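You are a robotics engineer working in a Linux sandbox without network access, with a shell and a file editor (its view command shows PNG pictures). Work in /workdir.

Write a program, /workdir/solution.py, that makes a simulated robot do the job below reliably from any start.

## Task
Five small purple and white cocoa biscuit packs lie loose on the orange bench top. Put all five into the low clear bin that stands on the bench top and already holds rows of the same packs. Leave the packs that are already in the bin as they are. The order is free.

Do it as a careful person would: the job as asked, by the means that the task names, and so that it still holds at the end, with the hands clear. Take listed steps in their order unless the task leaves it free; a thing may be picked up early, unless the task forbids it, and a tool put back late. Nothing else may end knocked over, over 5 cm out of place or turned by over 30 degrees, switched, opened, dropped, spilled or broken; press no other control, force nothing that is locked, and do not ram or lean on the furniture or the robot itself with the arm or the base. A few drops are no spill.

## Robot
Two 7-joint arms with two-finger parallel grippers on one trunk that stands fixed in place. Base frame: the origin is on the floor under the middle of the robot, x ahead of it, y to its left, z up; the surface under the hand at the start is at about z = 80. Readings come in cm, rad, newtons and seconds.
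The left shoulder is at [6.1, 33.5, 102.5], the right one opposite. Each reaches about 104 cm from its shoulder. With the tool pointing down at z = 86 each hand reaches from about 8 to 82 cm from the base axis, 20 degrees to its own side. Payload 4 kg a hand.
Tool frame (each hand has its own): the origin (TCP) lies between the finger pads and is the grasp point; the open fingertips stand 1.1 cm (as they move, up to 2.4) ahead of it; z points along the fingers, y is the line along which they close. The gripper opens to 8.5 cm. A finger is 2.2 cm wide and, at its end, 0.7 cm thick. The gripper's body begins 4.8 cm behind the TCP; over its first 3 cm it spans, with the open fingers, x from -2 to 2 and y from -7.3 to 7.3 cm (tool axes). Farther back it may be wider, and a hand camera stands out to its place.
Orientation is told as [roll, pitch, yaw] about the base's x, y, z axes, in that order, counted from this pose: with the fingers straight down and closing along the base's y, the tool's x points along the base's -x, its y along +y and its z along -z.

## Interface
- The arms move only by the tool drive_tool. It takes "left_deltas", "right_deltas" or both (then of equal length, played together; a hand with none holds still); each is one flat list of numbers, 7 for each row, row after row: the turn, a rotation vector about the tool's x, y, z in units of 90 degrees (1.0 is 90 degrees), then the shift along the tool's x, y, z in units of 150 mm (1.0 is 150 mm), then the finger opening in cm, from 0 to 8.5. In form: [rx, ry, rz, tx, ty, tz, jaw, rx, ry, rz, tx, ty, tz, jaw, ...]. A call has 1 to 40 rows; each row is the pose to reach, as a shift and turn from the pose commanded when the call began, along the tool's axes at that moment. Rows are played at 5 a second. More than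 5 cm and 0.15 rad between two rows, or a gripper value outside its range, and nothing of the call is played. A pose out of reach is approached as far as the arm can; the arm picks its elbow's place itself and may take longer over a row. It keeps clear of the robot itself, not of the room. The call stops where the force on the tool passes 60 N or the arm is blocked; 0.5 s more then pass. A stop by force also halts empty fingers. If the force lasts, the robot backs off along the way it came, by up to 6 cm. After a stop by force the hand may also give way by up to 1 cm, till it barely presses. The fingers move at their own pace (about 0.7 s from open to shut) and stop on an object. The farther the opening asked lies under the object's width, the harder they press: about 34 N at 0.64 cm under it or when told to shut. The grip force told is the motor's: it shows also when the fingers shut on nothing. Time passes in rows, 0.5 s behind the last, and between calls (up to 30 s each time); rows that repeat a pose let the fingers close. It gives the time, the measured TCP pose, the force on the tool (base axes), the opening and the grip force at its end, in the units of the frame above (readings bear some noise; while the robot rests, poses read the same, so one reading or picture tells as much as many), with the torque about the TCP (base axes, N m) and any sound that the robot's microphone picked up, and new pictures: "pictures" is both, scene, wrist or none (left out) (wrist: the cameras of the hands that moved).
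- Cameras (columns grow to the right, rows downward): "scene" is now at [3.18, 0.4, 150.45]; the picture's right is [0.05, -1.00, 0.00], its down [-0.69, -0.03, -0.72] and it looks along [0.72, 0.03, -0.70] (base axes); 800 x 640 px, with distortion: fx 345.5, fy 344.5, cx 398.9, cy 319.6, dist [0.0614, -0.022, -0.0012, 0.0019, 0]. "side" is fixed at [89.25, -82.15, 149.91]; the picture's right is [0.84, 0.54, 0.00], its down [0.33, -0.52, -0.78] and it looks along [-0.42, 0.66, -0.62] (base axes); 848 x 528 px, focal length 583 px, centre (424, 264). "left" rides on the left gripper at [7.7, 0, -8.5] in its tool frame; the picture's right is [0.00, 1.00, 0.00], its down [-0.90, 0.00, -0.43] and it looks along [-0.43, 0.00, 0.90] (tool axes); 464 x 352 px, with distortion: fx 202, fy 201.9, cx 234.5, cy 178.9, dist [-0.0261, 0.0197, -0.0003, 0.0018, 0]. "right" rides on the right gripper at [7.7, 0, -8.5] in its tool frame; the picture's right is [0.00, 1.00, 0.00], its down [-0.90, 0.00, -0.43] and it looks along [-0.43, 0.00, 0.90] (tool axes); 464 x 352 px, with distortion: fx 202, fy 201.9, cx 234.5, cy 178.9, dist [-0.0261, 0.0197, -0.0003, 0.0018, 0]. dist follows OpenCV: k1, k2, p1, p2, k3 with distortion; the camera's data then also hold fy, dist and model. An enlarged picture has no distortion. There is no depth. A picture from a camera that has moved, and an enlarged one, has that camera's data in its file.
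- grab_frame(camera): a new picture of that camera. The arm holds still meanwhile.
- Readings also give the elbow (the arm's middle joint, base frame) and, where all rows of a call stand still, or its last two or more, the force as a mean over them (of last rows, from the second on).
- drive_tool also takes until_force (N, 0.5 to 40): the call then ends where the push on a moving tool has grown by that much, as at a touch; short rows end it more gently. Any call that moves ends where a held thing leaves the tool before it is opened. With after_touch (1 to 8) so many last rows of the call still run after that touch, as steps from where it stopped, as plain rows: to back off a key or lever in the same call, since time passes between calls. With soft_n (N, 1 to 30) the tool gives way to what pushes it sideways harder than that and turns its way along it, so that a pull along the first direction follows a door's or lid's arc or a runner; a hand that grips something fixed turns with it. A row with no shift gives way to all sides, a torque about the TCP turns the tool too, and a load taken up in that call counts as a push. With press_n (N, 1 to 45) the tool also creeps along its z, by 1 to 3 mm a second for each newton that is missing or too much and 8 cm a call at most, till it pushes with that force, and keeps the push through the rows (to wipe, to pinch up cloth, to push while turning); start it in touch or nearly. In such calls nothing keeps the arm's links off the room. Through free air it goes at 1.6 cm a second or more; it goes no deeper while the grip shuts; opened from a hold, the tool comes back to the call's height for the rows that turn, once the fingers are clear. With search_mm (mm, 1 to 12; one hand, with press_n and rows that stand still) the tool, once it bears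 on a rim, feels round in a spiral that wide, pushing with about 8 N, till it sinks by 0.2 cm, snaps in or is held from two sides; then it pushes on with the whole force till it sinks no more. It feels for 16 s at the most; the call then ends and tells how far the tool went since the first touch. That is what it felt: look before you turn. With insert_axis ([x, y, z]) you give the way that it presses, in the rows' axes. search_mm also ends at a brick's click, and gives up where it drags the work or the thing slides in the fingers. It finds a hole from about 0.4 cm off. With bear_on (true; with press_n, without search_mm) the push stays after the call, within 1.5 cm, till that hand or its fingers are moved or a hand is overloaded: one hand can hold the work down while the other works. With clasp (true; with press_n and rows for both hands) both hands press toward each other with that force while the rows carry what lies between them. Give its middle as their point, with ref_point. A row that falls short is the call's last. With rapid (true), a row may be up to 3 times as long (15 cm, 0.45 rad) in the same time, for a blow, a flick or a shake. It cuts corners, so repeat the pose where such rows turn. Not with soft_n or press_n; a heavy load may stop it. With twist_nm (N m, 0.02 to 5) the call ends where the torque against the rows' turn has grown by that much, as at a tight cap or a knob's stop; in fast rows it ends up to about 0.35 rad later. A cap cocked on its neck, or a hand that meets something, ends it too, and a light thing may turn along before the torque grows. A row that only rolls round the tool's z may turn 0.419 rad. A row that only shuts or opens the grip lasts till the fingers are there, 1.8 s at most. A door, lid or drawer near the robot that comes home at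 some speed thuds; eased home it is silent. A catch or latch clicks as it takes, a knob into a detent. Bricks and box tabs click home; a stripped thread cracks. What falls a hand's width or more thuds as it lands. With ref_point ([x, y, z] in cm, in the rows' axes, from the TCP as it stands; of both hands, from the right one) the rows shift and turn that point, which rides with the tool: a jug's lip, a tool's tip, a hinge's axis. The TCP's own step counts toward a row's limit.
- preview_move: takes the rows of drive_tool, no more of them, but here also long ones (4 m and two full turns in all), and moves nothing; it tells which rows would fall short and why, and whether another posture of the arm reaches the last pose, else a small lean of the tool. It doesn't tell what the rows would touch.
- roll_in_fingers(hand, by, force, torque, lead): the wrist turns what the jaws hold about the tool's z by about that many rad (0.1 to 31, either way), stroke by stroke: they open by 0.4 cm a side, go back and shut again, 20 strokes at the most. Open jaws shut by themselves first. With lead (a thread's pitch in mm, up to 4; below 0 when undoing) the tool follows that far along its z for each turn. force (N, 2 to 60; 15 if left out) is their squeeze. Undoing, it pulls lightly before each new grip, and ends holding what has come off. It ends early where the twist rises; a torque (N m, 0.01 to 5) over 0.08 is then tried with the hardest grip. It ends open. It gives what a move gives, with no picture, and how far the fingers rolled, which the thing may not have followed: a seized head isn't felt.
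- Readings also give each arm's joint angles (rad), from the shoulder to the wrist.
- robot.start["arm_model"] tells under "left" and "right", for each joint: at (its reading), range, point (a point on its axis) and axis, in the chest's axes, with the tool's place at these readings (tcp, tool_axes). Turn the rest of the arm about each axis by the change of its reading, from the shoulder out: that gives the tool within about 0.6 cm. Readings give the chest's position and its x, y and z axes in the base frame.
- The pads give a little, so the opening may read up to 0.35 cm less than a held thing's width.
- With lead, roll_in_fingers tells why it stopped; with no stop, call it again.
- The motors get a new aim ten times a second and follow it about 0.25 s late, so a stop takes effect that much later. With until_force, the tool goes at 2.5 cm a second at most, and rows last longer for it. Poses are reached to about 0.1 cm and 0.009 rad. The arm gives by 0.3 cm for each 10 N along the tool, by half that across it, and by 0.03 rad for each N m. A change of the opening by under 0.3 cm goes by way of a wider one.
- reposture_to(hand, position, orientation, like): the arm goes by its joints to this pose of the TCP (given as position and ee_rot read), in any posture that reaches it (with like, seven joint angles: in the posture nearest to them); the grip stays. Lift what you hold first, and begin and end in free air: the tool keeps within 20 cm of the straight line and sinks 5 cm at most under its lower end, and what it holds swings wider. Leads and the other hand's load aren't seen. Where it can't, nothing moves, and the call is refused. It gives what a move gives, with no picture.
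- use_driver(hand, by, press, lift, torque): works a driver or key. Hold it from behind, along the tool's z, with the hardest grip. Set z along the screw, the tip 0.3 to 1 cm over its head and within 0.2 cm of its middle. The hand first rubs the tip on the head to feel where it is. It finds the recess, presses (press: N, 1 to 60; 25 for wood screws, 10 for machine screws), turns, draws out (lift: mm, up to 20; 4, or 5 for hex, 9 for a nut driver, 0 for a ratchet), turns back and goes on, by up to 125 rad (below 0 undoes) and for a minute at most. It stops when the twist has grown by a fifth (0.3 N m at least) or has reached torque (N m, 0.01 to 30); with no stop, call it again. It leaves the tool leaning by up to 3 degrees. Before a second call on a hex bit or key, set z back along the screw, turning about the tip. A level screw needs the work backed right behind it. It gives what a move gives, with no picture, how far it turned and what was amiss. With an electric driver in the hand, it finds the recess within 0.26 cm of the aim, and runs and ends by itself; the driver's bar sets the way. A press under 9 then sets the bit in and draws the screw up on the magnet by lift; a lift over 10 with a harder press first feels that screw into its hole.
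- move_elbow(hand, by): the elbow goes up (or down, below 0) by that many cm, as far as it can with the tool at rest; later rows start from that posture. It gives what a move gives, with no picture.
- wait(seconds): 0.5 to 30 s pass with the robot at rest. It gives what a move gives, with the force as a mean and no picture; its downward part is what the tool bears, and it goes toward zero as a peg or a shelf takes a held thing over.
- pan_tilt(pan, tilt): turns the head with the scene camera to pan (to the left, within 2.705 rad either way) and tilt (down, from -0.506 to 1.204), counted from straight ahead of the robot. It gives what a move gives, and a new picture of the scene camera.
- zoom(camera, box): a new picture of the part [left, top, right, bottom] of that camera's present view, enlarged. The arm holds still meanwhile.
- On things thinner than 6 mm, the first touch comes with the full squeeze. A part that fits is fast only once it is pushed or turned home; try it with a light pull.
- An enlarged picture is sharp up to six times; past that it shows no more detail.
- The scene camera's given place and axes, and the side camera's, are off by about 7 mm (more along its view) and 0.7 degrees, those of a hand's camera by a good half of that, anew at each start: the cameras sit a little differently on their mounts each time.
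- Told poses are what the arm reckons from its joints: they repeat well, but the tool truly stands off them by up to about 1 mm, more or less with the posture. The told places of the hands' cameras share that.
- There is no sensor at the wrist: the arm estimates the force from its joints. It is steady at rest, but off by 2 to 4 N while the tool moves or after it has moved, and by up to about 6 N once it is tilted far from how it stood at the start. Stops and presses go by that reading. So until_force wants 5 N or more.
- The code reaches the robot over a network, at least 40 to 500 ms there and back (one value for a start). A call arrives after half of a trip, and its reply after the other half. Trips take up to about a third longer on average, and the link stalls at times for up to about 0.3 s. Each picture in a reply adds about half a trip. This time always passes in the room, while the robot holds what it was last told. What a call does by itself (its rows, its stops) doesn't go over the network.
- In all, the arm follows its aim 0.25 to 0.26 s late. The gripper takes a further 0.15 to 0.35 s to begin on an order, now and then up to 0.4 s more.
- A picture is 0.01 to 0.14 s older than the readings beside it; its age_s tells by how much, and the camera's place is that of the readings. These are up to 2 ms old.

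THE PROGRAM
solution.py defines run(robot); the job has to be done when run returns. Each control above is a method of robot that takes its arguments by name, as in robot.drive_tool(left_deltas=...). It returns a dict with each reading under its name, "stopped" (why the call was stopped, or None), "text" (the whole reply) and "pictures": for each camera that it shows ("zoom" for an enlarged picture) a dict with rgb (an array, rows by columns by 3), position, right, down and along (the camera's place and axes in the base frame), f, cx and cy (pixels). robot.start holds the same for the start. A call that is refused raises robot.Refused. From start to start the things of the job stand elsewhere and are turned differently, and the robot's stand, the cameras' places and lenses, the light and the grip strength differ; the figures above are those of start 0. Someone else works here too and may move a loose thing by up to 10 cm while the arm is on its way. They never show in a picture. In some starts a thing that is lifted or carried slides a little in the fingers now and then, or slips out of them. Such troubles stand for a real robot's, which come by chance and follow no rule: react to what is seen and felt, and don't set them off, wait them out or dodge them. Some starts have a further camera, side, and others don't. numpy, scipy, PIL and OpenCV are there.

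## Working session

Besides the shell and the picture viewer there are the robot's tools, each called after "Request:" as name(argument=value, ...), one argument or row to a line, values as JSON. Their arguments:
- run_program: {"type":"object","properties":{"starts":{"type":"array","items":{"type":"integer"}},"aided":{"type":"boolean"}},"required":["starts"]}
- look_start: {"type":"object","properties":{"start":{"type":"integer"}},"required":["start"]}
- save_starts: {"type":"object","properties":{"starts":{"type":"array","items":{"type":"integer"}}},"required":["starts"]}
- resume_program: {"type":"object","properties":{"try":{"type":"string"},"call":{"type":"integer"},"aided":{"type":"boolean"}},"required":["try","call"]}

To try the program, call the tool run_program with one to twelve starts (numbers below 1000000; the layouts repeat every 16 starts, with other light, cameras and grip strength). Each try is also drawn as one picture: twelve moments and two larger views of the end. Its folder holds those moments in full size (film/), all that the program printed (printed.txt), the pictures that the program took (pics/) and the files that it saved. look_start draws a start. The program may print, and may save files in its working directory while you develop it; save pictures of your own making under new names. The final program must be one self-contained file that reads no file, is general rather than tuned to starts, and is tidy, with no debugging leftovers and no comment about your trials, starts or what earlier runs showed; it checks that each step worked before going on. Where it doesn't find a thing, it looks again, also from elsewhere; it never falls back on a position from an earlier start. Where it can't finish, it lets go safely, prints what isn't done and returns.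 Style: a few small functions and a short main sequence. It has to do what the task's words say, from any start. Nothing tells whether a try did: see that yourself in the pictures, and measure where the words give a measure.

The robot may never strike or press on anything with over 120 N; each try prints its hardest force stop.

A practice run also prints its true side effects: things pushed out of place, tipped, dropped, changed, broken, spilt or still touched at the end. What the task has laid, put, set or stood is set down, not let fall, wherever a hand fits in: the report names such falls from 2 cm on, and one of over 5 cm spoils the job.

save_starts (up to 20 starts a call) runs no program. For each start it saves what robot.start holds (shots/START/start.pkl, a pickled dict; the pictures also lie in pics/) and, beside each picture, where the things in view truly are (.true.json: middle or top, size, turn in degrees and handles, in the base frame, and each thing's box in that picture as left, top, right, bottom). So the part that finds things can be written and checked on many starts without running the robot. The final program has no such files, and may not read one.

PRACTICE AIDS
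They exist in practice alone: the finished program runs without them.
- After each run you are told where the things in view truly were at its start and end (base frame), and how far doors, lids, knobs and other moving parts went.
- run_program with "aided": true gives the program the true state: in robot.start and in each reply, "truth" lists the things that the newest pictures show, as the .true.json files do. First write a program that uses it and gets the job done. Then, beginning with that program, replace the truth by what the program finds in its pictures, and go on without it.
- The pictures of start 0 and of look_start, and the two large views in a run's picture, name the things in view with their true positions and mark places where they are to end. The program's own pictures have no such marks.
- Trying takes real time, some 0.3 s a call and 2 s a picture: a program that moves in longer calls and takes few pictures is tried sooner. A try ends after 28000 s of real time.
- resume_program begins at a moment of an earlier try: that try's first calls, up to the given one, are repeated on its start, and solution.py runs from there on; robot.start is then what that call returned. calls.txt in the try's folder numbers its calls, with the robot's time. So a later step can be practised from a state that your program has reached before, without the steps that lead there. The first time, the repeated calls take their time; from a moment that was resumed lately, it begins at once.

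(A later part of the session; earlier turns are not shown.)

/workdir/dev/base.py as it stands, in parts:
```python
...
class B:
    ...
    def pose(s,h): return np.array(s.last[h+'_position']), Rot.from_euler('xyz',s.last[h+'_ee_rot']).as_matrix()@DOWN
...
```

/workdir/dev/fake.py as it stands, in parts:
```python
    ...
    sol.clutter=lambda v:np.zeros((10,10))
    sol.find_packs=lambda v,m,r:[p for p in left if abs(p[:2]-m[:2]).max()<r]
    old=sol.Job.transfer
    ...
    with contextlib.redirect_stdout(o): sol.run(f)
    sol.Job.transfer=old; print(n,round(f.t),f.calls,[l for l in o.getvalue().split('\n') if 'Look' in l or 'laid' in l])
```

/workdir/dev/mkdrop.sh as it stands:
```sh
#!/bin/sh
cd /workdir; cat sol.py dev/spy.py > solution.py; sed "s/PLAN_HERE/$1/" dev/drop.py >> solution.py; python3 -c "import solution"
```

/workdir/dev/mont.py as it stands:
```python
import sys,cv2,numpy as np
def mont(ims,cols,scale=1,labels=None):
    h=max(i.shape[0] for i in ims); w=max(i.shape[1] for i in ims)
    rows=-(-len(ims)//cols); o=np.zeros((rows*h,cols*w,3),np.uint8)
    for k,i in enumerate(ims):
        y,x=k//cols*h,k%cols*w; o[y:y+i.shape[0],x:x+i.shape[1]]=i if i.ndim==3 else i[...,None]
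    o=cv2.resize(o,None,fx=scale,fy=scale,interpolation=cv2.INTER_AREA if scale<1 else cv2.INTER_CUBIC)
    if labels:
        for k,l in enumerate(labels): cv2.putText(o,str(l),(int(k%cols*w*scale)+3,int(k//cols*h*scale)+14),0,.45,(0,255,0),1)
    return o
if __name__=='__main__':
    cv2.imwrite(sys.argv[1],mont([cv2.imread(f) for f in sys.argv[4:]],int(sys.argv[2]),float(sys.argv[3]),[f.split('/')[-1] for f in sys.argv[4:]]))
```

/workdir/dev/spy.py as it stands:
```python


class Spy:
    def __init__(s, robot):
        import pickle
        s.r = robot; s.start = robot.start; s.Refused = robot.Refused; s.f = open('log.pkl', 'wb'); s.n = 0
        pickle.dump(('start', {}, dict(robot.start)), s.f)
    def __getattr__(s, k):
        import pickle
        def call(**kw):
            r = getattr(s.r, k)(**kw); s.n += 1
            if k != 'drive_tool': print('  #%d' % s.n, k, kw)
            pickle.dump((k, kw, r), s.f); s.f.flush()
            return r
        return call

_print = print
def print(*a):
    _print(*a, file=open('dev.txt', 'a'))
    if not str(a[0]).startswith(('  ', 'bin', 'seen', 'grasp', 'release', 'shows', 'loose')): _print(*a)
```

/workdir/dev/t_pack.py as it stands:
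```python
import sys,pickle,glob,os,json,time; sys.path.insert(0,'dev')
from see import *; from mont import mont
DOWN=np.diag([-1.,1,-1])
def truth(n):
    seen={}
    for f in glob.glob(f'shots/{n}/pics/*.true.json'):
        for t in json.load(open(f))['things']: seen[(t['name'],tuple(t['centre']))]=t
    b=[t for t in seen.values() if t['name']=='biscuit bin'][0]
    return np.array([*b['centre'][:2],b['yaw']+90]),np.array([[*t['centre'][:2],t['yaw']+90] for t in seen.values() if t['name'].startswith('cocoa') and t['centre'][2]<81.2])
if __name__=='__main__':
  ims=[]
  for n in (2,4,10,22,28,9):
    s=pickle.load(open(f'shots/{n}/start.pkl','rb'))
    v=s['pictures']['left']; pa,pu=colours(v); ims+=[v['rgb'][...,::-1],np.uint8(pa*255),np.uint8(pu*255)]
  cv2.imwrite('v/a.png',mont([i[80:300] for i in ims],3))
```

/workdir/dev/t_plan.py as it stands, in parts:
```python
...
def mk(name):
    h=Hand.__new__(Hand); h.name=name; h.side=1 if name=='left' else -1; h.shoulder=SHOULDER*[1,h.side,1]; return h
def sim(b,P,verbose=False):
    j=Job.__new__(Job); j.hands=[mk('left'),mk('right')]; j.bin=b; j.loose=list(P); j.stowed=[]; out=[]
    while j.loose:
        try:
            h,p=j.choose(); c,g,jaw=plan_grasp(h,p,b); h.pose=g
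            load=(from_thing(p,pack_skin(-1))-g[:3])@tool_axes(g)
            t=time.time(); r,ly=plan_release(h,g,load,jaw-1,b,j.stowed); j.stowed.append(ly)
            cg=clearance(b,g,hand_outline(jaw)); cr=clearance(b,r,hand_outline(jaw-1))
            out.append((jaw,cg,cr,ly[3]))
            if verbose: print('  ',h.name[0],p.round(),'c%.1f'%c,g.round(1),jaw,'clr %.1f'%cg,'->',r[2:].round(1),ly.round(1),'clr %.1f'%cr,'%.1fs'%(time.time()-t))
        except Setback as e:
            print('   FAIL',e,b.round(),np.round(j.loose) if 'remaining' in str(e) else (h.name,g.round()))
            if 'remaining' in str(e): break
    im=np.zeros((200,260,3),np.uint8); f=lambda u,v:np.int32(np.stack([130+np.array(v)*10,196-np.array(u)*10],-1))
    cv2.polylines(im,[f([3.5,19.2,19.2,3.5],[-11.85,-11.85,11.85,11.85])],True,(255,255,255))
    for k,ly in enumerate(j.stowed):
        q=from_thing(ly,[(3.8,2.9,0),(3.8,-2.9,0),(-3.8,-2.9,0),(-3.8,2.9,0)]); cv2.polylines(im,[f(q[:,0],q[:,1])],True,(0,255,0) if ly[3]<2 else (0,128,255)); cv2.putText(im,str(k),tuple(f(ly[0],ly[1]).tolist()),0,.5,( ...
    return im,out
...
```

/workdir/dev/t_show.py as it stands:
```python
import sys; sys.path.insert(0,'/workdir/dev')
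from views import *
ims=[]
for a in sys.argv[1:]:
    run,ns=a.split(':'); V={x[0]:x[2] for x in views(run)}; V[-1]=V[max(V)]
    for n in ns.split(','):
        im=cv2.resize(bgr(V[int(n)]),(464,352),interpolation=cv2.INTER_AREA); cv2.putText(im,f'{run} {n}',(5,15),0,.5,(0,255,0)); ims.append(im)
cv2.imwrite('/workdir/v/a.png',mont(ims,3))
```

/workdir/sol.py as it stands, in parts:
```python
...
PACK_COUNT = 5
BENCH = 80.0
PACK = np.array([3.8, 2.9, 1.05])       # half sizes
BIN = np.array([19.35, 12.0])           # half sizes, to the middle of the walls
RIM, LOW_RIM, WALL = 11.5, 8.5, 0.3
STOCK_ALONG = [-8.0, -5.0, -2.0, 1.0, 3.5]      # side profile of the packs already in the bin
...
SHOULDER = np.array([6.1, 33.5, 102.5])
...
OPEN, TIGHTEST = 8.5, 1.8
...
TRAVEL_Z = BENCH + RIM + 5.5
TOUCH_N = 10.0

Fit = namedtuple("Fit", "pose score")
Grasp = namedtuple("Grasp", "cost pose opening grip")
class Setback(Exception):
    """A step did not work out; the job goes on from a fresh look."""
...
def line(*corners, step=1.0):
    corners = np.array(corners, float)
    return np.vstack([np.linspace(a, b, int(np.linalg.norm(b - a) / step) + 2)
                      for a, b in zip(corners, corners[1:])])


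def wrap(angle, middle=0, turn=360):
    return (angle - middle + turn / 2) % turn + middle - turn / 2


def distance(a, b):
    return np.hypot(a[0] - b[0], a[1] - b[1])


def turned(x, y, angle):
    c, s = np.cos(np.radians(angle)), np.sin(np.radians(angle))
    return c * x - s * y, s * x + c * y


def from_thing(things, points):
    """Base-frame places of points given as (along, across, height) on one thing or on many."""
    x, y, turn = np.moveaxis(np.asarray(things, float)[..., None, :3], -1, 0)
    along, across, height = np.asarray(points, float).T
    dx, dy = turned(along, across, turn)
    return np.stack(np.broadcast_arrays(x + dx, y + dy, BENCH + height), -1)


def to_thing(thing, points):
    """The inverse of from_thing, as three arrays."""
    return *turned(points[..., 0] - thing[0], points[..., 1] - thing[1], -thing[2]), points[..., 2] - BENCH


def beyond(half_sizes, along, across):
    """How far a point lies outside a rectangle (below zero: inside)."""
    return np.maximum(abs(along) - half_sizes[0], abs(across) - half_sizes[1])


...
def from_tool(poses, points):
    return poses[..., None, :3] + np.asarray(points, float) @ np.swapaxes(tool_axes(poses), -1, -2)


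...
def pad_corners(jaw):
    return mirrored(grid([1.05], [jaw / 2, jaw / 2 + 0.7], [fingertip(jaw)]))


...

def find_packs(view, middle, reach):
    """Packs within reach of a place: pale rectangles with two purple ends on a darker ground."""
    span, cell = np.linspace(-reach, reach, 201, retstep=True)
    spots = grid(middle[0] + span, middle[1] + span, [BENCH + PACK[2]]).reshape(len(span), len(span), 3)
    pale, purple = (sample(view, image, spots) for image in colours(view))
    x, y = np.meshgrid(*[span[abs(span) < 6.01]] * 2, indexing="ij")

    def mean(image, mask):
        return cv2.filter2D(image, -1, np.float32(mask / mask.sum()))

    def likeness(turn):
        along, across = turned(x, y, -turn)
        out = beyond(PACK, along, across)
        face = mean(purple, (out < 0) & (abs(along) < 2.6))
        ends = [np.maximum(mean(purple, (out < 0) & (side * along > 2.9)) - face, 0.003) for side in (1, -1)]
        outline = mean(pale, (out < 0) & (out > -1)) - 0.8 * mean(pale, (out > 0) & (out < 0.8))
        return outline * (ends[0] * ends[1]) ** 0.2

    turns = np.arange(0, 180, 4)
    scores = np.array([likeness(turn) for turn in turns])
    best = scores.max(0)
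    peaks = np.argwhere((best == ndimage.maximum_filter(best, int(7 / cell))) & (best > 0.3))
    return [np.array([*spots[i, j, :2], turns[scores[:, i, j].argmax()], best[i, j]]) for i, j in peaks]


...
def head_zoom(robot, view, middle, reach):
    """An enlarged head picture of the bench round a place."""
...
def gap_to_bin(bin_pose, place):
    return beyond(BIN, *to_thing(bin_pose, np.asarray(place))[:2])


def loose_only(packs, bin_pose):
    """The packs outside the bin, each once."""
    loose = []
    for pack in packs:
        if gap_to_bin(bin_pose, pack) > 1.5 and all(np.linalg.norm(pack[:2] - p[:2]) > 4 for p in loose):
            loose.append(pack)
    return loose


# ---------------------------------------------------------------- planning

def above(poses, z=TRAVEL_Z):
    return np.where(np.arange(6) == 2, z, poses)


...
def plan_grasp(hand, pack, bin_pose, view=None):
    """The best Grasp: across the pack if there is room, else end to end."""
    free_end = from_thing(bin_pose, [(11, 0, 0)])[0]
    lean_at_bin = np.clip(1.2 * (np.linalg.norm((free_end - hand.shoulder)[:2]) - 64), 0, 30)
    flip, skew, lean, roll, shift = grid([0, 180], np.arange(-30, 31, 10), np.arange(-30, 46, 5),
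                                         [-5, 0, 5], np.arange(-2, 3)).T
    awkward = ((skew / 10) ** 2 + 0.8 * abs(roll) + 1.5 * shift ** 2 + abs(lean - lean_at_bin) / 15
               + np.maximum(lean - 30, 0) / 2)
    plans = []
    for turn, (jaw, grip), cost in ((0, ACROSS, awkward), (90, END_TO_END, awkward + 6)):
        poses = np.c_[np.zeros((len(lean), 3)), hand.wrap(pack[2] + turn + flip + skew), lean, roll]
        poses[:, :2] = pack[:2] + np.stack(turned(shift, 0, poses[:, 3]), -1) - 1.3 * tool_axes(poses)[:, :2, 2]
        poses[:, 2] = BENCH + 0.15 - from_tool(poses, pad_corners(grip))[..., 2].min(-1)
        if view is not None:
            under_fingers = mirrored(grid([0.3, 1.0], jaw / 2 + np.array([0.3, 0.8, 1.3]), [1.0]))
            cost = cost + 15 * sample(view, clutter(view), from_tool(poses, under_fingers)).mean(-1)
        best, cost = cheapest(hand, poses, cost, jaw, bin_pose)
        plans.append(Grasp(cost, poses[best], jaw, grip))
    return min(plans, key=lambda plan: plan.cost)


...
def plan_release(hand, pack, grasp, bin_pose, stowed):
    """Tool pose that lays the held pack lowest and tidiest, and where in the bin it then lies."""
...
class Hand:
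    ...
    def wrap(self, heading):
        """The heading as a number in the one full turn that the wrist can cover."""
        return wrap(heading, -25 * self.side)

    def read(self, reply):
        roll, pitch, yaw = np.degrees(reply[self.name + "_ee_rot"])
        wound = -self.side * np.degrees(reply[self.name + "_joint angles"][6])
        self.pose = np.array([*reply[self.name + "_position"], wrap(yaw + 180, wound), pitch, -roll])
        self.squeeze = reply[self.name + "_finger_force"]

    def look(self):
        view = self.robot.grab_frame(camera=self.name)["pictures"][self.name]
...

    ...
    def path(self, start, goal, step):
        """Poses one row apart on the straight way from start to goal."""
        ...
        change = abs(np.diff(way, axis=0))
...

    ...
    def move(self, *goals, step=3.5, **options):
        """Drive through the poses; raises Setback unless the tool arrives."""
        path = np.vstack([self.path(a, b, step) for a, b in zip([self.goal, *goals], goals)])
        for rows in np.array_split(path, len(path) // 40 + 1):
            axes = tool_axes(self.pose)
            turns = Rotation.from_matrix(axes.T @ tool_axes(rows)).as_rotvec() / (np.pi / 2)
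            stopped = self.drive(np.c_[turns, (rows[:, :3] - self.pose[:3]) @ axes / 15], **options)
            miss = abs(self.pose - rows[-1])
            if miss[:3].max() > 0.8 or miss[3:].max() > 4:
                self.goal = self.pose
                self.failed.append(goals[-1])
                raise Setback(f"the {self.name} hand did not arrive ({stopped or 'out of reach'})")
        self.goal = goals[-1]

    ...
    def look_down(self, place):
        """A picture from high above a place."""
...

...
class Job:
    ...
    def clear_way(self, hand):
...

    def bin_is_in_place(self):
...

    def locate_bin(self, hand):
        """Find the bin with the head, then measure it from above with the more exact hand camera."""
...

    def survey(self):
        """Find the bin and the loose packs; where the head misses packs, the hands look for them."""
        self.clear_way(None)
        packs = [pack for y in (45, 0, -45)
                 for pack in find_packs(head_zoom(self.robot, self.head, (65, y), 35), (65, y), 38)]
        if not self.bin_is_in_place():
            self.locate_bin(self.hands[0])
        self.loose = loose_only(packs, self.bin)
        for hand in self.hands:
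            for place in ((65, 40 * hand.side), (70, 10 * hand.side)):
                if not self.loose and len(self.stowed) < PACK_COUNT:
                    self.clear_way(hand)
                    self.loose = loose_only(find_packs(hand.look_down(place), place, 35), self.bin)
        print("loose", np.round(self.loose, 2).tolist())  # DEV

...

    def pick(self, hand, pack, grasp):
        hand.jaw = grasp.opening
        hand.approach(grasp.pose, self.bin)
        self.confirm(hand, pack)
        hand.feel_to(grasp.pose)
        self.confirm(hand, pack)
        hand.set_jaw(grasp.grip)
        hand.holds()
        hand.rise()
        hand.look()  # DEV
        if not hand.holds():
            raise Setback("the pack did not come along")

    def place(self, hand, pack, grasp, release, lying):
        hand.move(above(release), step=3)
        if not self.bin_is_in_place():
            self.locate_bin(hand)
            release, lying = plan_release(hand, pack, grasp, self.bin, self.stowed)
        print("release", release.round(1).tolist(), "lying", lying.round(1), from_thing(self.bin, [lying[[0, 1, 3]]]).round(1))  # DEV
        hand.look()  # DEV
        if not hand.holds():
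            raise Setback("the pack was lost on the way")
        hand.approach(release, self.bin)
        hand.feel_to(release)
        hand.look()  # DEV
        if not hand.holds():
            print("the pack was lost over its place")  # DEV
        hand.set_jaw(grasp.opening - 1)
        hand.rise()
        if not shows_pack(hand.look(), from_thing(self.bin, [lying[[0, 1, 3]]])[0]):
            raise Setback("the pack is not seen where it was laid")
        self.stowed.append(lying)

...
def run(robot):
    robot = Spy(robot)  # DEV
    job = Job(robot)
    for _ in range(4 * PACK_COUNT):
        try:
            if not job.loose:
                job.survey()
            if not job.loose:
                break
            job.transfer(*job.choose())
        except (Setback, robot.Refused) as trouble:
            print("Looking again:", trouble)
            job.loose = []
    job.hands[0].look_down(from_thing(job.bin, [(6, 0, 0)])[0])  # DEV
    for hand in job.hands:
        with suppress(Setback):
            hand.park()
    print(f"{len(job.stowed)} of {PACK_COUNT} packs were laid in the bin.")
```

```bash
cd /workdir && python3 - <<'E'
s=open('sol.py').read()
def rep(a,b):
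    global s
    assert s.count(a)==1,(s.count(a),a)
    s=s.replace(a,b)
def between(a,b): return s[s.index(a):s.index(b)]
rep("if miss[:3].max() > 0.8 or miss[3:].max() > 4:","if miss[:3].max() > (0.8 if stopped else 1.5) or miss[3:].max() > 4:")
rep("TOUCH_N = 10.0\n","TOUCH_N = 10.0\nCLEAR, FAINT = 0.3, 0.16                # least likeness of a pack in full view, and of one partly hidden\n")
rep("def find_packs(view, middle, reach):","def find_packs(view, middle, reach, least=CLEAR):")
rep("int(7 / cell))) & (best > 0.3))","int(6 / cell))) & (best > least))")
rep("poses[:, 2] = BENCH + 0.15 - from_tool(poses, pad_corners(grip))[..., 2].min(-1)","poses[:, 2] = ground + 0.15 - from_tool(poses, pad_corners(grip))[..., 2].min(-1)")
rep('''    free_end = from_thing(bin_pose, [(11, 0, 0)])[0]
    lean_at_bin = np.clip(1.2 * (np.linalg.norm((free_end - hand.shoulder)[:2]) - 64), 0, 30)
''','''    ground = BENCH + WALL * (gap_to_bin(bin_pose, pack) < 0)
    lean_at_bin = np.clip(1.2 * (distance(free_end(bin_pose), hand.shoulder) - 64), 0, 30)
''')
rep(between('def loose_only','# ---------------------------------------------------------------- planning'),'''def free_end(bin_pose):
    return from_thing(bin_pose, [(11, 0, 0)])[0]


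def on_bench(packs, bin_pose):
    """The packs outside the bin, each once."""
    found = []
    for pack in packs:
        if gap_to_bin(bin_pose, pack) > 1.5 and all(distance(pack, other) > 4 for other in found):
            found.append(pack)
    return found


def fallen_in(packs, bin_pose, stowed):
    """The packs in the bin's free end that were not laid there."""
    places = [to_thing(bin_pose, pack)[:2] for pack in packs]
    return [pack for pack, place in zip(packs, places) if beyond(BIN, *place) < -1.5
            and place[0] > STOCK_ALONG[-1] and all(distance(place, laid) > 3 for laid in stowed)]


''')
rep(between('    def survey','    def pick'),'''    def sight(self, view, place, reach, least=CLEAR):
        """The packs round a place that are still to be laid down, on the same side of the bin's wall."""
        if gap_to_bin(self.bin, place) < 0:
            packs = fallen_in(find_packs(view, place, reach, FAINT), self.bin, self.stowed)
        else:
            packs = on_bench(find_packs(view, place, reach, least), self.bin)
        print("seen", np.round(packs, 2).tolist())  # DEV
        return packs

    def missing(self):
        return PACK_COUNT - len(self.stowed) - len(self.loose)

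    def tries(self, pack):
        """The hands that have gone for this pack so far."""
        return [hand for hand, place in self.tried if distance(place, pack) < 3]

    def search_bin(self):
        """Look for packs that slipped into the bin. They are laid down anew unless no hand gets at them."""
        place = free_end(self.bin)
        for pack in self.sight(self.hands[0].look_down(place), place, 15):
            if len(self.tries(pack)) < 2:
                self.loose.append(pack)
            else:
                print("A pack that fell into the bin can't be taken up and stays as it lies.")
                self.stowed.append([*to_thing(self.bin, pack)[:2], pack[2] - self.bin[2], WALL + PACK[2]])

    def search_bench(self):
        """Look with the hands where the head sees badly, till a pack turns up."""
        for hand in self.hands:
            for place in ((65, 40 * hand.side), (70, 10 * hand.side)):
                if not self.loose:
                    self.clear_way(hand)
                    self.loose = on_bench(find_packs(hand.look_down(place), place, 35), self.bin)

    def survey(self):
        """Find the bin and the packs that are still to be laid in it."""
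        self.clear_way(None)
        for hand in self.hands:
            hand.jaw = OPEN
        packs = [pack for y in (45, 0, -45)
                 for pack in find_packs(head_zoom(self.robot, self.head, (65, y), 35), (65, y), 38)]
        if not self.bin_is_in_place():
            self.locate_bin(self.hands[0])
        self.loose = on_bench(packs, self.bin)
        if self.missing() > 0:
            self.search_bin()
        if self.missing() > 0:
            self.search_bench()
        print("loose", np.round(self.loose, 2).tolist())  # DEV

    def choose(self):
        """The next pack and its hand: first any that fell into the bin, then those of the hand
        farther from it, which has less choice there; packs that gave trouble come last."""
        options = []
        for index, pack in enumerate(self.loose):
            tries = self.tries(pack)
            costs = [plan_grasp(hand, pack, self.bin).cost + 20 * tries.count(hand) + max(-hand.side * pack[1], 0)
                     for hand in self.hands]
            hand = self.hands[int(np.argmin(costs))]
            nearer = hand.side * free_end(self.bin)[1] > 0
            options.append((gap_to_bin(self.bin, pack) > 0, len(tries), nearer, min(costs), index, hand))
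        *_, index, hand = min(options)
        self.tried.append((hand, self.loose.pop(index)))
        return self.tried[-1]

    def nearest_pack(self, view, expected, reach, least):
        seen = self.sight(view, expected, reach, least)
        if not seen:
            raise Setback("the pack is no longer there")
        return min(seen, key=lambda pack: distance(pack, expected))

    def confirm(self, hand, pack):
        seen = self.nearest_pack(hand.look(), pack, 10, FAINT)
        if distance(seen, pack) > 1 or abs(wrap(seen[2] - pack[2], turn=180)) > 15:
            raise Setback("the pack has moved")

    def aim(self, hand, pack):
        """Hover over a pack till the hand camera has it right below; gives the pack and its Grasp."""
        view, expected = None, None
        for _ in range(5):
            grasp = plan_grasp(hand, pack, self.bin, view)
            print("grasp", round(grasp.cost, 1), grasp.pose.round(1).tolist(), grasp.opening)  # DEV
            if not np.isfinite(grasp.cost):
                raise Setback("there is no room to grip a pack")
            if view is not None and distance(pack, expected) < 3:
                return pack, grasp
            hand.jaw = grasp.opening
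            hand.move(above(grasp.pose))
            view = hand.look()
            expected, pack = pack, self.nearest_pack(view, pack, 15, CLEAR)
        raise Setback("the pack does not lie still")

''')
rep('''            print("the pack was lost over its place")  # DEV
''','''            raise Setback("the pack was lost over its place")
''')
rep('''    print(f"{len(job.stowed)} of {PACK_COUNT} packs were laid in the bin.")
''','''    left = PACK_COUNT - len(job.stowed)
    print(f"Not done: {left} of the packs could not be laid in the bin." if left > 0 else "All packs lie in the bin.")
''')
open('sol.py','w').write(s)
t=open('dev/t_plan.py').read()
t=t.replace("h.shoulder=SHOULDER*[1,h.side,1];","h.shoulder=SHOULDER*[1,h.side,1]; h.failed=[];").replace("j.stowed=[];","j.stowed=[]; j.tried=[];")
t=t.replace("c,g,jaw=plan_grasp(h,p,b); h.pose=g","G=plan_grasp(h,p,b); c,g,jaw,_=G\n            if not np.isfinite(c): print('  NOGRASP',b.round(),p.round(),'rel',np.round(to_thing(b,p)[:2],1),round(wrap(p[2]-b[2],turn=180))); continue")
t=t.replace("plan_release(h,g,load,jaw-1,b,j.stowed)","plan_release(h,p,G,b,j.stowed)")
open('dev/t_plan.py','w').write(t)
E
sed -i "s/'laid' in l/'bin.' in l/" dev/fake.py; python3 dev/fake.py
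cat > dev/t_flush.py <<'E'
import sys; sys.path[:0]=['.','dev']
from t_plan import *
rng=np.random.default_rng(int(sys.argv[1])); O=[]; N=0
def rect(t,h): return from_thing(t,line(*[(h[0]*a,h[1]*b,0) for a,b in ((1,1),(1,-1),(-1,-1),(-1,1),(1,1))],step=.5))
for n in range(16):
    b,P=truth(n)
    for k in range(int(sys.argv[2])):
        for _ in range(3000):
            p=P[rng.integers(len(P))].copy(); p[:2]+=turned(rng.uniform(0,10),0,rng.uniform(0,360)); p[2]+=rng.uniform(-30,30); g=gap_to_bin(b,rect(p,PACK)).min()
            if .2<g<1.5: break
        else: continue
        N+=1; O+=sim(b,[p])[1]
print(len(O),'of',N)
E
python3 dev/t_flush.py 0 8
```

```text
126 of 126Traceback (most recent call last):
  File "/workdir/dev/fake.py", line 38, in <module>
    with contextlib.redirect_stdout(o): sol.run(f)
                                        ~~~~~~~^^^
  File "/workdir/sol.py", line 722, in run
    job.transfer(*job.choose())
    ~~~~~~~~~~~~^^^^^^^^^^^^^^^
  File "/workdir/dev/fake.py", line 36, in tr
    def tr(j,h,p): old(j,h,p); left[:]=[q for q in left if q is not p]
                   ~~~^^^^^^^
  File "/workdir/sol.py", line 703, in transfer
    pack, grasp = self.aim(hand, pack)
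                  ~~~~~~~~^^^^^^^^^^^^
  File "/workdir/sol.py", line 655, in aim
    expected, pack = pack, self.nearest_pack(view, pack, 15, CLEAR)
                           ~~~~~~~~~~~~~~~~~^^^^^^^^^^^^^^^^^^^^^^^
  File "/workdir/sol.py", line 632, in nearest_pack
    seen = self.sight(view, expected, reach, least)
  File "/workdir/sol.py", line 571, in sight
    packs = on_bench(find_packs(view, place, reach, least), self.bin)
                     ~~~~~~~~~~^^^^^^^^^^^^^^^^^^^^^^^^^^^
TypeError: <lambda>() takes 3 positional arguments but 4 were given
```

```bash
cd /workdir && python3 - <<'E'
s=open('sol.py').read()
s=s.replace('''    found = []
    for pack in packs:
''','''    found = []
    for pack in sorted(packs, key=lambda pack: -pack[3]):
''')
s=s.replace('''    """Packs within reach of a place: pale rectangles with two purple ends on a darker ground."""''','''    """(x, y, turn, likeness) of the packs round a place: pale rectangles with two purple ends."""''')
open('sol.py','w').write(s)
E
sed -i 's/lambda v,m,r:/lambda v,m,r,l=0:/' dev/fake.py; python3 dev/fake.py
# moves while held: 0 lift, 1 carry, 2 (null) above, 3 descent, 4 feel
dev/mkdrop.sh "{(63.1,-8.8):{(0,1):1.0,(3,1):1.0,(6,3):0.4}, (57,1.4):{(1,1):1.0,(5,1):1.0}, (70.1,-6.5):{(0,1):0.85,(2,1):0.85,(5,3):0.3}, (71,-1):{(0,1):0.7,(2,1):0.8,(4,3):0.5}, (56.4,3.7):{(1,1):0.9,(3,1):0.7}, (73.4,-13.6):{(0,1):1.0,(3,3):0.2}}"
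```

```text
0 193 107 ['All packs lie in the bin.']
2 197 107 ['All packs lie in the bin.']
9 188 107 ['All packs lie in the bin.']
```

Request:
run_program(
  starts=[0,3,1,15,50,6],
  aided=true,
)

```text
start 0: the program ran to its end; ended at 415 s after 210 calls; force stops 0; side effects: cocoa was dropped, not set down; cocoa was dropped, not set down; cocoa biscuit pack was let fall 12 cm into its place; cocoa biscuit pack was let fall 10 cm into its place; picture: runs/013_start0/film.png
truly, at the start (base frame, cm): cocoa biscuit pack middle [70.1, -37.9, 81.0], turned -66.0 degrees; biscuit bin middle [63.1, -8.8, 85.7], turned -123.0 degrees; cocoa biscuit pack middle [70.0, 20.0, 81.0], turned -90.0 degrees; cocoa biscuit pack middle [61.0, 30.0, 81.0], turned -90.0 degrees; cocoa biscuit pack middle [45.3, 37.5, 81.0], turned -49.0 degrees; cocoa biscuit pack middle [54.3, -44.1, 81.0], turned 43.0 degrees; cocoa biscuit pack middle [47.1, -7.7, 82.7], turned 147.0 degrees; cocoa biscuit pack middle [49.3, -9.1, 82.7], turned 147.0 degrees; cocoa biscuit pack middle [44.8, -6.2, 82.7], turned 147.0 degrees; cocoa biscuit pack middle [51.6, -10.6, 82.7], turned 147.0 degrees; cocoa biscuit pack middle [53.9, -12.1, 82.6], turned 147.0 degrees; cocoa biscuit pack middle [56.4, -13.7, 82.3], turned 147.0 degrees; cocoa biscuit pack middle [51.3, -1.2, 82.7], turned 147.0 degrees; cocoa biscuit pack middle [53.5, -2.7, 82.7], turned 147.0 degrees; cocoa biscuit pack middle [49.1, 0.3, 82.7], turned 147.0 degrees; cocoa biscuit pack middle [55.8, -4.1, 82.7], turned 147.0 degrees
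truly, at the end (base frame, cm): cocoa biscuit pack middle [74.5, -7.4, 81.5]; biscuit bin middle [63.1, -8.8, 85.7], turned -123.0 degrees; cocoa biscuit pack middle [77.6, -14.4, 81.4]; cocoa biscuit pack middle [70.1, -13.2, 81.4]; cocoa biscuit pack middle [74.1, -20.7, 81.4]; cocoa biscuit pack middle [66.7, -19.9, 81.4]
truly, parts that move: left bench drawer slides from 0 (shut) to 380 (open) mm: 0 at the start, 0 to 0 on the way, 0 at the end; scan key slides from 0 (shut) to 2 (open) mm: -0 at the start, -0 to -0 on the way, -0 at the end; right bench drawer slides from 0 (shut) to 380 (open) mm: 0 at the start, 0 to 0 on the way, 0 at the end
offset left [0.376, 0.031, 0.047]
offset right [-0.056, -0.3, -0.161]
TEST DROP 0 1 [69.87, -12.85, 96.83]
Looking again: the pack was lost on the way
TEST DROP 3 1 [73.34, -19.03, 97.03]
Looking again: the pack was lost on the way
TEST DROP 6 3 [67.58, -19.47, 93.04]
Looking again: the right hand did not arrive (the held thing left the tool (test))
All packs lie in the bin.

start 3: the program ran to its end; ended at 302 s after 177 calls; force stops 0; side effects: cocoa was dropped, not set down; cocoa was dropped, not set down; cocoa biscuit pack was let fall 13 cm into its place; cocoa biscuit pack was let fall 13 cm into its place; picture: runs/013_start3/film.png
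truly, at the start (base frame, cm): cocoa biscuit pack middle [73.8, -48.0, 81.0], turned -179.0 degrees; biscuit bin middle [57.0, 1.4, 85.7], turned -86.0 degrees; cocoa biscuit pack middle [75.0, 20.0, 81.0], turned -90.0 degrees; cocoa biscuit pack middle [66.0, 30.0, 81.0], turned -90.0 degrees; cocoa biscuit pack middle [52.1, 21.2, 81.0], turned -53.0 degrees; cocoa biscuit pack middle [67.2, -29.6, 81.0], turned -46.0 degrees; cocoa biscuit pack middle [39.9, 8.1, 82.7], turned -176.0 degrees; cocoa biscuit pack middle [42.5, 8.3, 82.7], turned -176.0 degrees; cocoa biscuit pack middle [45.2, 8.4, 82.7], turned -176.0 degrees; cocoa biscuit pack middle [47.8, 8.7, 82.7], turned -176.0 degrees; cocoa biscuit pack middle [40.3, 0.4, 82.7], turned -176.0 degrees; cocoa biscuit pack middle [43.0, 0.5, 82.7], turned -176.0 degrees; cocoa biscuit pack middle [50.6, 8.8, 82.6], turned -176.0 degrees; cocoa biscuit pack middle [45.6, 0.7, 82.7], turned -176.0 degrees; cocoa biscuit pack middle [48.3, 0.9, 82.7], turned -176.0 degrees; cocoa biscuit pack middle [53.5, 8.9, 82.3], turned -176.0 degrees
truly, at the end (base frame, cm): cocoa biscuit pack middle [72.4, -0.4, 81.4]; biscuit bin middle [57.0, 1.4, 85.7], turned -86.0 degrees; cocoa biscuit pack middle [65.3, 9.8, 81.4]; cocoa biscuit pack middle [64.3, 1.9, 81.6]; cocoa biscuit pack middle [65.8, -5.6, 81.5]; cocoa biscuit pack middle [71.1, 5.7, 81.4]
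truly, parts that move: right bench drawer slides from 0 (shut) to 380 (open) mm: 0 at the start, 0 to 0 on the way, 0 at the end; scan key slides from 0 (shut) to 2 (open) mm: -0 at the start, -0 to -0 on the way, -0 at the end; left bench drawer slides from 0 (shut) to 380 (open) mm: 0 at the start, 0 to 0 on the way, 0 at the end
offset left [-0.034, 0.088, 1.115]
offset right [-0.386, -0.09, -0.583]
TEST DROP 1 1 [71.31, -1.17, 97.0]
Looking again: the pack was lost on the way
TEST DROP 5 1 [65.4, 8.36, 97.0]
Looking again: the pack was lost on the way
All packs lie in the bin.

start 1: the program ran to its end; ended at 440 s after 219 calls; force stops 0; side effects: cocoa was dropped, not set down; cocoa was dropped, not set down; cocoa biscuit pack was let fall 12 cm into its place; cocoa biscuit pack was let fall 11 cm into its place; picture: runs/013_start1/film.png
truly, at the start (base frame, cm): cocoa biscuit pack middle [70.1, -42.0, 81.0], turned -94.0 degrees; biscuit bin middle [70.1, -6.5, 85.7], turned 89.0 degrees; cocoa biscuit pack middle [75.0, 15.0, 81.0], turned -90.0 degrees; cocoa biscuit pack middle [66.0, 25.0, 81.0], turned -90.0 degrees; cocoa biscuit pack middle [50.0, 30.0, 81.0], turned 115.0 degrees; cocoa biscuit pack middle [77.6, -54.1, 81.0], turned -98.0 degrees
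truly, at the end (base frame, cm): cocoa biscuit pack middle [54.9, -9.7, 81.6]; biscuit bin middle [70.1, -6.5, 85.7], turned 89.0 degrees; cocoa biscuit pack middle [55.0, -2.7, 81.4]; cocoa biscuit pack middle [62.4, 0.1, 81.4]; cocoa biscuit pack middle [61.3, -7.3, 81.4]; cocoa biscuit pack middle [62.3, -13.3, 81.5]
truly, parts that move: left bench drawer slides from 0 (shut) to 380 (open) mm: 0 at the start, 0 to 0 on the way, 0 at the end; scan key slides from 0 (shut) to 2 (open) mm: -0 at the start, -0 to -0 on the way, -0 at the end; right bench drawer slides from 0 (shut) to 380 (open) mm: 0 at the start, 0 to 0 on the way, 0 at the end
offset left [-0.209, -0.09, 0.299]
offset right [0.345, 0.06, -0.234]
TEST DROP 0 1 [63.07, -0.76, 97.03]
Looking again: the left hand did not arrive (the held thing left the tool (test))
Looking again: the pack did not come along
Looking again: the pack did not come along
TEST DROP 2 1 [35.0, -46.26, 107.93]
Looking again: the right hand did not arrive (the held thing left the tool (test))
A pack that fell into the bin can't be taken up and stays as it lies.
TEST DROP 5 3 [55.74, -9.67, 94.49]
Looking again: the right hand did not arrive (the held thing left the tool (test))
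Looking again: the pack is no longer there
All packs lie in the bin.

start 15: the program ran to its end; ended at 382 s after 191 calls; force stops 0; side effects: cocoa was dropped, not set down; cocoa was dropped, not set down; cocoa biscuit pack was let fall 9 cm into its place; cocoa biscuit pack was let fall 13 cm into its place; picture: runs/013_start15/film.png
truly, at the start (base frame, cm): cocoa biscuit pack middle [62.9, -22.1, 81.0], turned -96.0 degrees; biscuit bin middle [71.0, -1.0, 85.7], turned -90.0 degrees; cocoa biscuit pack middle [80.0, 25.0, 81.0], turned -90.0 degrees; cocoa biscuit pack middle [71.0, 35.0, 81.0], turned -90.0 degrees; cocoa biscuit pack middle [57.3, 27.1, 81.0], turned 53.0 degrees; cocoa biscuit pack middle [81.6, -46.2, 81.0], turned -174.0 degrees; cocoa biscuit pack middle [54.3, -8.8, 82.7], turned 180.0 degrees; cocoa biscuit pack middle [56.9, -8.8, 82.7], turned 180.0 degrees; cocoa biscuit pack middle [59.6, -8.8, 82.7], turned 180.0 degrees; cocoa biscuit pack middle [54.3, -1.0, 82.7], turned -180.0 degrees; cocoa biscuit pack middle [62.3, -8.8, 82.7], turned 180.0 degrees; cocoa biscuit pack middle [57.0, -1.0, 82.7], turned -180.0 degrees; cocoa biscuit pack middle [54.3, 6.7, 82.7], turned -180.0 degrees; cocoa biscuit pack middle [59.6, -1.1, 82.7], turned -180.0 degrees; cocoa biscuit pack middle [65.1, -8.8, 82.6], turned 180.0 degrees; cocoa biscuit pack middle [57.0, 6.7, 82.7], turned -180.0 degrees
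truly, at the end (base frame, cm): cocoa biscuit pack middle [84.1, -5.0, 81.5]; biscuit bin middle [71.0, -1.0, 85.7], turned -90.0 degrees; cocoa biscuit pack middle [85.4, 2.8, 81.4]; cocoa biscuit pack middle [78.5, -1.0, 81.4]; cocoa biscuit pack middle [76.8, 7.4, 81.9]; cocoa biscuit pack middle [79.1, -7.6, 81.8]
truly, parts that move: left bench drawer slides from 0 (shut) to 380 (open) mm: 0 at the start, 0 to 0 on the way, 0 at the end; scan key slides from 0 (shut) to 2 (open) mm: -0 at the start, -0 to -0 on the way, -0 at the end; right bench drawer slides from 0 (shut) to 380 (open) mm: 0 at the start, 0 to 0 on the way, 0 at the end
offset left [-0.163, -0.0, -0.077]
offset right [-0.084, 0.03, -0.173]
TEST DROP 0 1 [76.23, 10.19, 96.93]
Looking again: the left hand did not arrive (the held thing left the tool (test))
TEST DROP 2 1 [77.76, 2.72, 96.9]
Looking again: the left hand did not arrive (the held thing left the tool (test))
Looking again: there is no room to grip a pack
Looking again: there is no room to grip a pack
A pack that fell into the bin can't be taken up and stays as it lies.
TEST DROP 4 3 [84.25, -4.08, 92.09]
Looking again: the right hand did not arrive (the held thing left the tool (test))
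All packs lie in the bin.

start 50: the program ran to its end; ended at 290 s after 164 calls; force stops 0; side effects: cocoa was dropped, not set down; cocoa biscuit pack was let fall 10 cm into its place; picture: runs/013_start50/film.png
truly, at the start (base frame, cm): cocoa biscuit pack middle [77.7, -24.0, 81.0], turned -18.0 degrees; biscuit bin middle [56.4, 3.7, 85.7], turned 176.0 degrees; cocoa biscuit pack middle [75.0, 20.0, 81.0], turned -90.0 degrees; cocoa biscuit pack middle [66.0, 30.0, 81.0], turned -90.0 degrees; cocoa biscuit pack middle [69.5, 40.6, 81.0], turned 97.0 degrees; cocoa biscuit pack middle [77.2, -41.4, 81.0], turned -89.0 degrees; cocoa biscuit pack middle [49.6, 18.3, 82.7], turned 86.0 degrees; cocoa biscuit pack middle [49.9, 20.9, 82.7], turned 86.0 degrees; cocoa biscuit pack middle [49.5, 15.6, 82.7], turned 86.0 degrees; cocoa biscuit pack middle [49.3, 12.9, 82.7], turned 86.0 degrees; cocoa biscuit pack middle [49.0, 10.2, 82.6], turned 86.0 degrees
truly, at the end (base frame, cm): cocoa biscuit pack middle [48.3, -4.5, 81.5]; biscuit bin middle [56.4, 3.7, 85.7], turned 176.0 degrees; cocoa biscuit pack middle [58.3, -10.5, 81.4]; cocoa biscuit pack middle [56.0, 8.1, 85.0]; cocoa biscuit pack middle [51.8, -11.2, 81.4]; cocoa biscuit pack middle [55.6, -4.1, 81.6]
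truly, parts that move: left bench drawer slides from 0 (shut) to 380 (open) mm: 0 at the start, 0 to 0 on the way, 0 at the end; scan key slides from 0 (shut) to 2 (open) mm: -0 at the start, -0 to -0 on the way, -0 at the end; right bench drawer slides from 0 (shut) to 380 (open) mm: 0 at the start, 0 to 0 on the way, 0 at the end
offset left [-0.526, -0.3, 0.547]
offset right [0.711, -0.03, -0.658]
TEST DROP 1 1 [59.68, -9.66, 96.98]
Looking again: the left hand did not arrive (the held thing left the tool (test))
TEST DROP 3 1 [54.94, 5.08, 96.97]
Looking again: the left hand did not arrive (the held thing left the tool (test))
Not done: 1 of the packs could not be laid in the bin.

start 6: the program ran to its end; ended at 385 s after 177 calls; force stops 0; side effects: cocoa was dropped, not set down; cocoa was dropped, not set down; cocoa biscuit pack was let fall 14 cm into its place; cocoa biscuit pack was let fall 12 cm into its place; picture: runs/013_start6/film.png
truly, at the start (base frame, cm): cocoa biscuit pack middle [70.8, -34.6, 81.0], turned 127.0 degrees; biscuit bin middle [73.4, -13.6, 85.7], turned -87.0 degrees; cocoa biscuit pack middle [75.0, 15.0, 81.0], turned -90.0 degrees; cocoa biscuit pack middle [66.0, 25.0, 81.0], turned -90.0 degrees; cocoa biscuit pack middle [56.3, 36.4, 81.0], turned 81.0 degrees; cocoa biscuit pack middle [75.4, -46.2, 81.0], turned 165.0 degrees; cocoa biscuit pack middle [57.1, -22.2, 82.7], turned -177.0 degrees; cocoa biscuit pack middle [56.7, -14.4, 82.7], turned -177.0 degrees; cocoa biscuit pack middle [59.7, -22.1, 82.7], turned -177.0 degrees; cocoa biscuit pack middle [59.4, -14.3, 82.7], turned -177.0 degrees; cocoa biscuit pack middle [62.4, -21.9, 82.7], turned -177.0 degrees; cocoa biscuit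 pack middle [56.3, -6.7, 82.7], turned -177.0 degrees; cocoa biscuit pack middle [62.0, -14.2, 82.7], turned -177.0 degrees; cocoa biscuit pack middle [59.0, -6.6, 82.7], turned -177.0 degrees; cocoa biscuit pack middle [65.1, -21.8, 82.7], turned -177.0 degrees; cocoa biscuit pack middle [64.7, -14.0, 82.7], turned -177.0 degrees
truly, at the end (base frame, cm): cocoa biscuit pack middle [81.8, -5.5, 81.5]; biscuit bin middle [73.4, -13.6, 85.7], turned -87.0 degrees; cocoa biscuit pack middle [81.3, -12.7, 81.5]; cocoa biscuit pack middle [88.3, -9.2, 81.4]; cocoa biscuit pack middle [88.4, -15.6, 81.4]; cocoa biscuit pack middle [82.3, -20.4, 81.4]
truly, parts that move: left bench drawer slides from 0 (shut) to 380 (open) mm: 0 at the start, 0 to 0 on the way, 0 at the end; scan key slides from 0 (shut) to 2 (open) mm: -0 at the start, -0 to -0 on the way, -0 at the end; right bench drawer slides from 0 (shut) to 380 (open) mm: 0 at the start, 0 to 0 on the way, 0 at the end
offset left [0.214, 0.0, -0.031]
offset right [-0.015, -0.119, -0.738]
TEST DROP 0 1 [80.31, -12.96, 96.91]
Looking again: the pack was lost on the way
TEST DROP 3 3 [86.79, -15.44, 94.78]
Looking again: the left hand did not arrive (the held thing left the tool (test))
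All packs lie in the bin.
```

```bash
cd /workdir && grep -h "Looking\|^loose\|^seen\|^grasp\|grab_frame\|^release" runs/013_start1/dev.txt | awk '/grab_frame/{n=$1;next}{print n,$0}' | cut -c1-130 | sed -n '6,24p;48,66p'; grep -B7 "did not come along" runs/013_start1/dev.txt | cut -c1-120
```

```text
#19 seen [[65.98, 24.87, 0.0, 0.61], [74.98, 14.87, 0.0, 0.37]]
#22 Looking again: the left hand did not arrive (the held thing left the tool (test))
#34 seen [[62.39, 1.57, 0.0, 0.38]]
#34 loose [[71.46, -41.2, 176.0, 0.7], [79.06, -53.36, 172.0, 0.63], [76.4, 16.12, 0.0, 0.63], [50.94, 31.32, 24.0, 0.58], [62.39,
#34 grasp 22.7 [61.8, 0.4, 83.1, -110.0, -15.0, 5.0] 8.2
#36 seen [[62.24, 2.17, 0.0, 0.48]]
#36 grasp 27.7 [60.9, -0.1, 82.9, -120.0, -30.0, 0.0] 8.2
#39 seen [[62.54, 2.47, 4.0, 0.37]]
#41 seen [[62.74, 2.37, 176.0, 0.23]]
#44 Looking again: the pack did not come along
#57 seen [[62.54, 1.87, 8.0, 0.4]]
#57 loose [[71.46, -41.2, 176.0, 0.7], [79.06, -53.36, 172.0, 0.63], [76.4, 16.12, 0.0, 0.63], [50.94, 31.32, 24.0, 0.57], [62.54,
#57 grasp 27.5 [61.9, 0.6, 83.2, 68.0, 20.0, -5.0] 8.2
#60 seen [[62.69, 1.72, 4.0, 0.36]]
#60 grasp 30.8 [62.0, 0.5, 83.2, 64.0, 20.0, -5.0] 8.2
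#63 seen [[62.69, 1.62, 4.0, 0.37]]
#65 seen [[62.59, 1.62, 4.0, 0.35]]
#68 Looking again: the pack did not come along
#68 Looking again: the right hand did not arrive (the held thing left the tool (test))
#152 grasp 13.6 [55.7, -10.9, 83.2, 4.0, -25.0, -5.0] 7.4
#155 seen [[55.04, -11.18, 164.0, 0.34]]
#155 grasp 15.8 [55.6, -11.0, 83.2, 4.0, -25.0, -5.0] 7.4
#158 seen [[54.74, -11.18, 160.0, 0.18]]
#160 seen []
#160 Looking again: the pack is no longer there
#168 seen [[55.19, -11.03, 164.0, 0.32]]
#168 loose [[79.06, -53.36, 172.0, 0.63], [55.19, -11.03, 164.0, 0.32]]
#168 grasp 13.4 [54.5, -10.7, 83.1, -16.0, -10.0, -5.0] 7.4
#170 seen [[54.89, -11.18, 164.0, 0.35], [62.09, 3.97, 0.0, 0.2], [65.24, -4.73, 76.0, 0.27]]
#170 grasp 16.2 [54.2, -10.9, 83.1, -16.0, -10.0, -5.0] 7.4
#173 seen [[54.79, -10.98, 168.0, 0.36]]
#175 seen [[54.59, -10.98, 168.0, 0.22]]
#178 release [54.7, -9.8, 84.3, -1.3, -10.0, 0.0] lying [14.7  3.4 -0.9  2.2] [[55.5 -9.7 82.2]]
#190 grasp 0.7 [78.8, -53.3, 82.6, -8.0, 10.0, 0.0] 7.4
#193 seen [[77.71, -54.41, 172.0, 0.56]]
#193 grasp 0.7 [77.5, -54.4, 82.6, -8.0, 10.0, 0.0] 7.4
#196 seen [[77.71, -54.41, 172.0, 0.67]]
#198 seen [[77.71, -54.41, 172.0, 0.65]]
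  #44 grab_frame {'camera': 'left'}
  97.8 left [61.0, -0.2, 97.0, -120.1, -30.1, -0.3] 4.01 0.1 [-1.9, 0.1, -0.9] None
  99.8 left [61.0, -0.2, 97.0, -120.1, -30.1, -0.3] 3.4 0.1 [-1.3, 0.2, -0.8] None
  101.1 left [61.0, -0.2, 97.0, -120.1, -30.1, -0.3] 1.81 0.1 [-1.0, -0.2, -0.8] None
  102.1 left [61.0, -0.2, 97.0, -120.1, -30.1, -0.3] 1.81 0.1 [-1.3, -0.3, -0.9] None
  103.1 left [61.0, -0.2, 97.0, -120.1, -30.1, -0.3] 1.81 0.1 [-0.9, -0.1, -0.7] None
  104.1 left [61.0, -0.2, 97.0, -120.1, -30.1, -0.3] 1.81 0.1 [-1.3, -0.1, -0.4] None
Looking again: the pack did not come along
--
  #68 grab_frame {'camera': 'right'}
  147.5 right [62.0, 0.5, 96.9, 64.0, 19.8, -5.0] 4.01 0.0 [-1.4, 1.9, 0.4] None
  149.4 right [62.0, 0.5, 97.0, 64.0, 19.8, -5.0] 3.4 0.1 [-1.3, 1.6, 0.3] None
  150.8 right [62.0, 0.5, 97.0, 64.0, 19.8, -5.0] 1.81 0.1 [-1.2, 2.1, 0.5] None
  151.8 right [62.0, 0.5, 97.0, 64.0, 19.8, -5.0] 1.81 0.0 [-1.2, 1.8, 0.9] None
  152.8 right [62.0, 0.5, 97.0, 64.0, 19.8, -5.0] 1.81 0.0 [-1.1, 2.0, 1.0] None
  153.8 right [62.0, 0.5, 97.0, 64.0, 19.8, -5.0] 1.81 0.0 [-1.3, 1.9, 0.9] None
Looking again: the pack did not come along
```

```bash
cd /workdir && python3 dev/t_show.py 013_start1:34,41,44,65,68,170; grep -h -A5 "#41 \|#65 " runs/013_start1/dev.txt | cut -c1-120; echo; grep -h "^grasp.* 8.2$" runs/011*/dev.txt runs/010*/printed.txt runs/009*/printed.txt
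```

```text
  #41 grab_frame {'camera': 'left'}
seen [[62.74, 2.37, 176.0, 0.23]]
  94.4 left [60.9, -0.1, 82.9, -120.2, -30.0, 0.3] 4.01 0.5 [-1.6, 0.5, -0.4] None
  96.4 left [61.0, -0.2, 97.0, -120.1, -30.0, -0.2] 4.01 0.1 [-1.7, 0.3, -1.9] None
  #44 grab_frame {'camera': 'left'}
  97.8 left [61.0, -0.2, 97.0, -120.1, -30.1, -0.3] 4.01 0.1 [-1.9, 0.1, -0.9] None
--
  #65 grab_frame {'camera': 'right'}
seen [[62.59, 1.62, 4.0, 0.35]]
  144.1 right [61.9, 0.5, 83.2, 63.9, 20.4, -4.9] 4.01 0.7 [-0.9, 3.1, 0.5] None
  146.1 right [62.0, 0.4, 96.9, 63.9, 19.8, -5.1] 4.01 0.1 [-2.3, 2.1, -0.4] None
  #68 grab_frame {'camera': 'right'}
  147.5 right [62.0, 0.5, 96.9, 64.0, 19.8, -5.0] 4.01 0.0 [-1.4, 1.9, 0.4] None

grasp 6.5 [65.9, 30.0, 82.4, 90.0, 0.0, 0.0] 8.2
grasp 7.0 [75.0, 20.3, 82.6, -90.0, 15.0, 0.0] 8.2
grasp 6.1 [45.4, -55.1, 82.6, -14.0, 15.0, 0.0] 8.2
grasp 6.1 [45.4, -55.3, 82.6, -14.0, 15.0, 0.0] 8.2
grasp 6.7 [70.2, 20.3, 82.6, -90.0, 15.0, 0.0] 8.2
grasp 6.5 [65.9, 30.0, 82.4, 90.0, 0.0, 0.0] 8.2
grasp 7.0 [75.0, 20.3, 82.6, -90.0, 15.0, 0.0] 8.2
```

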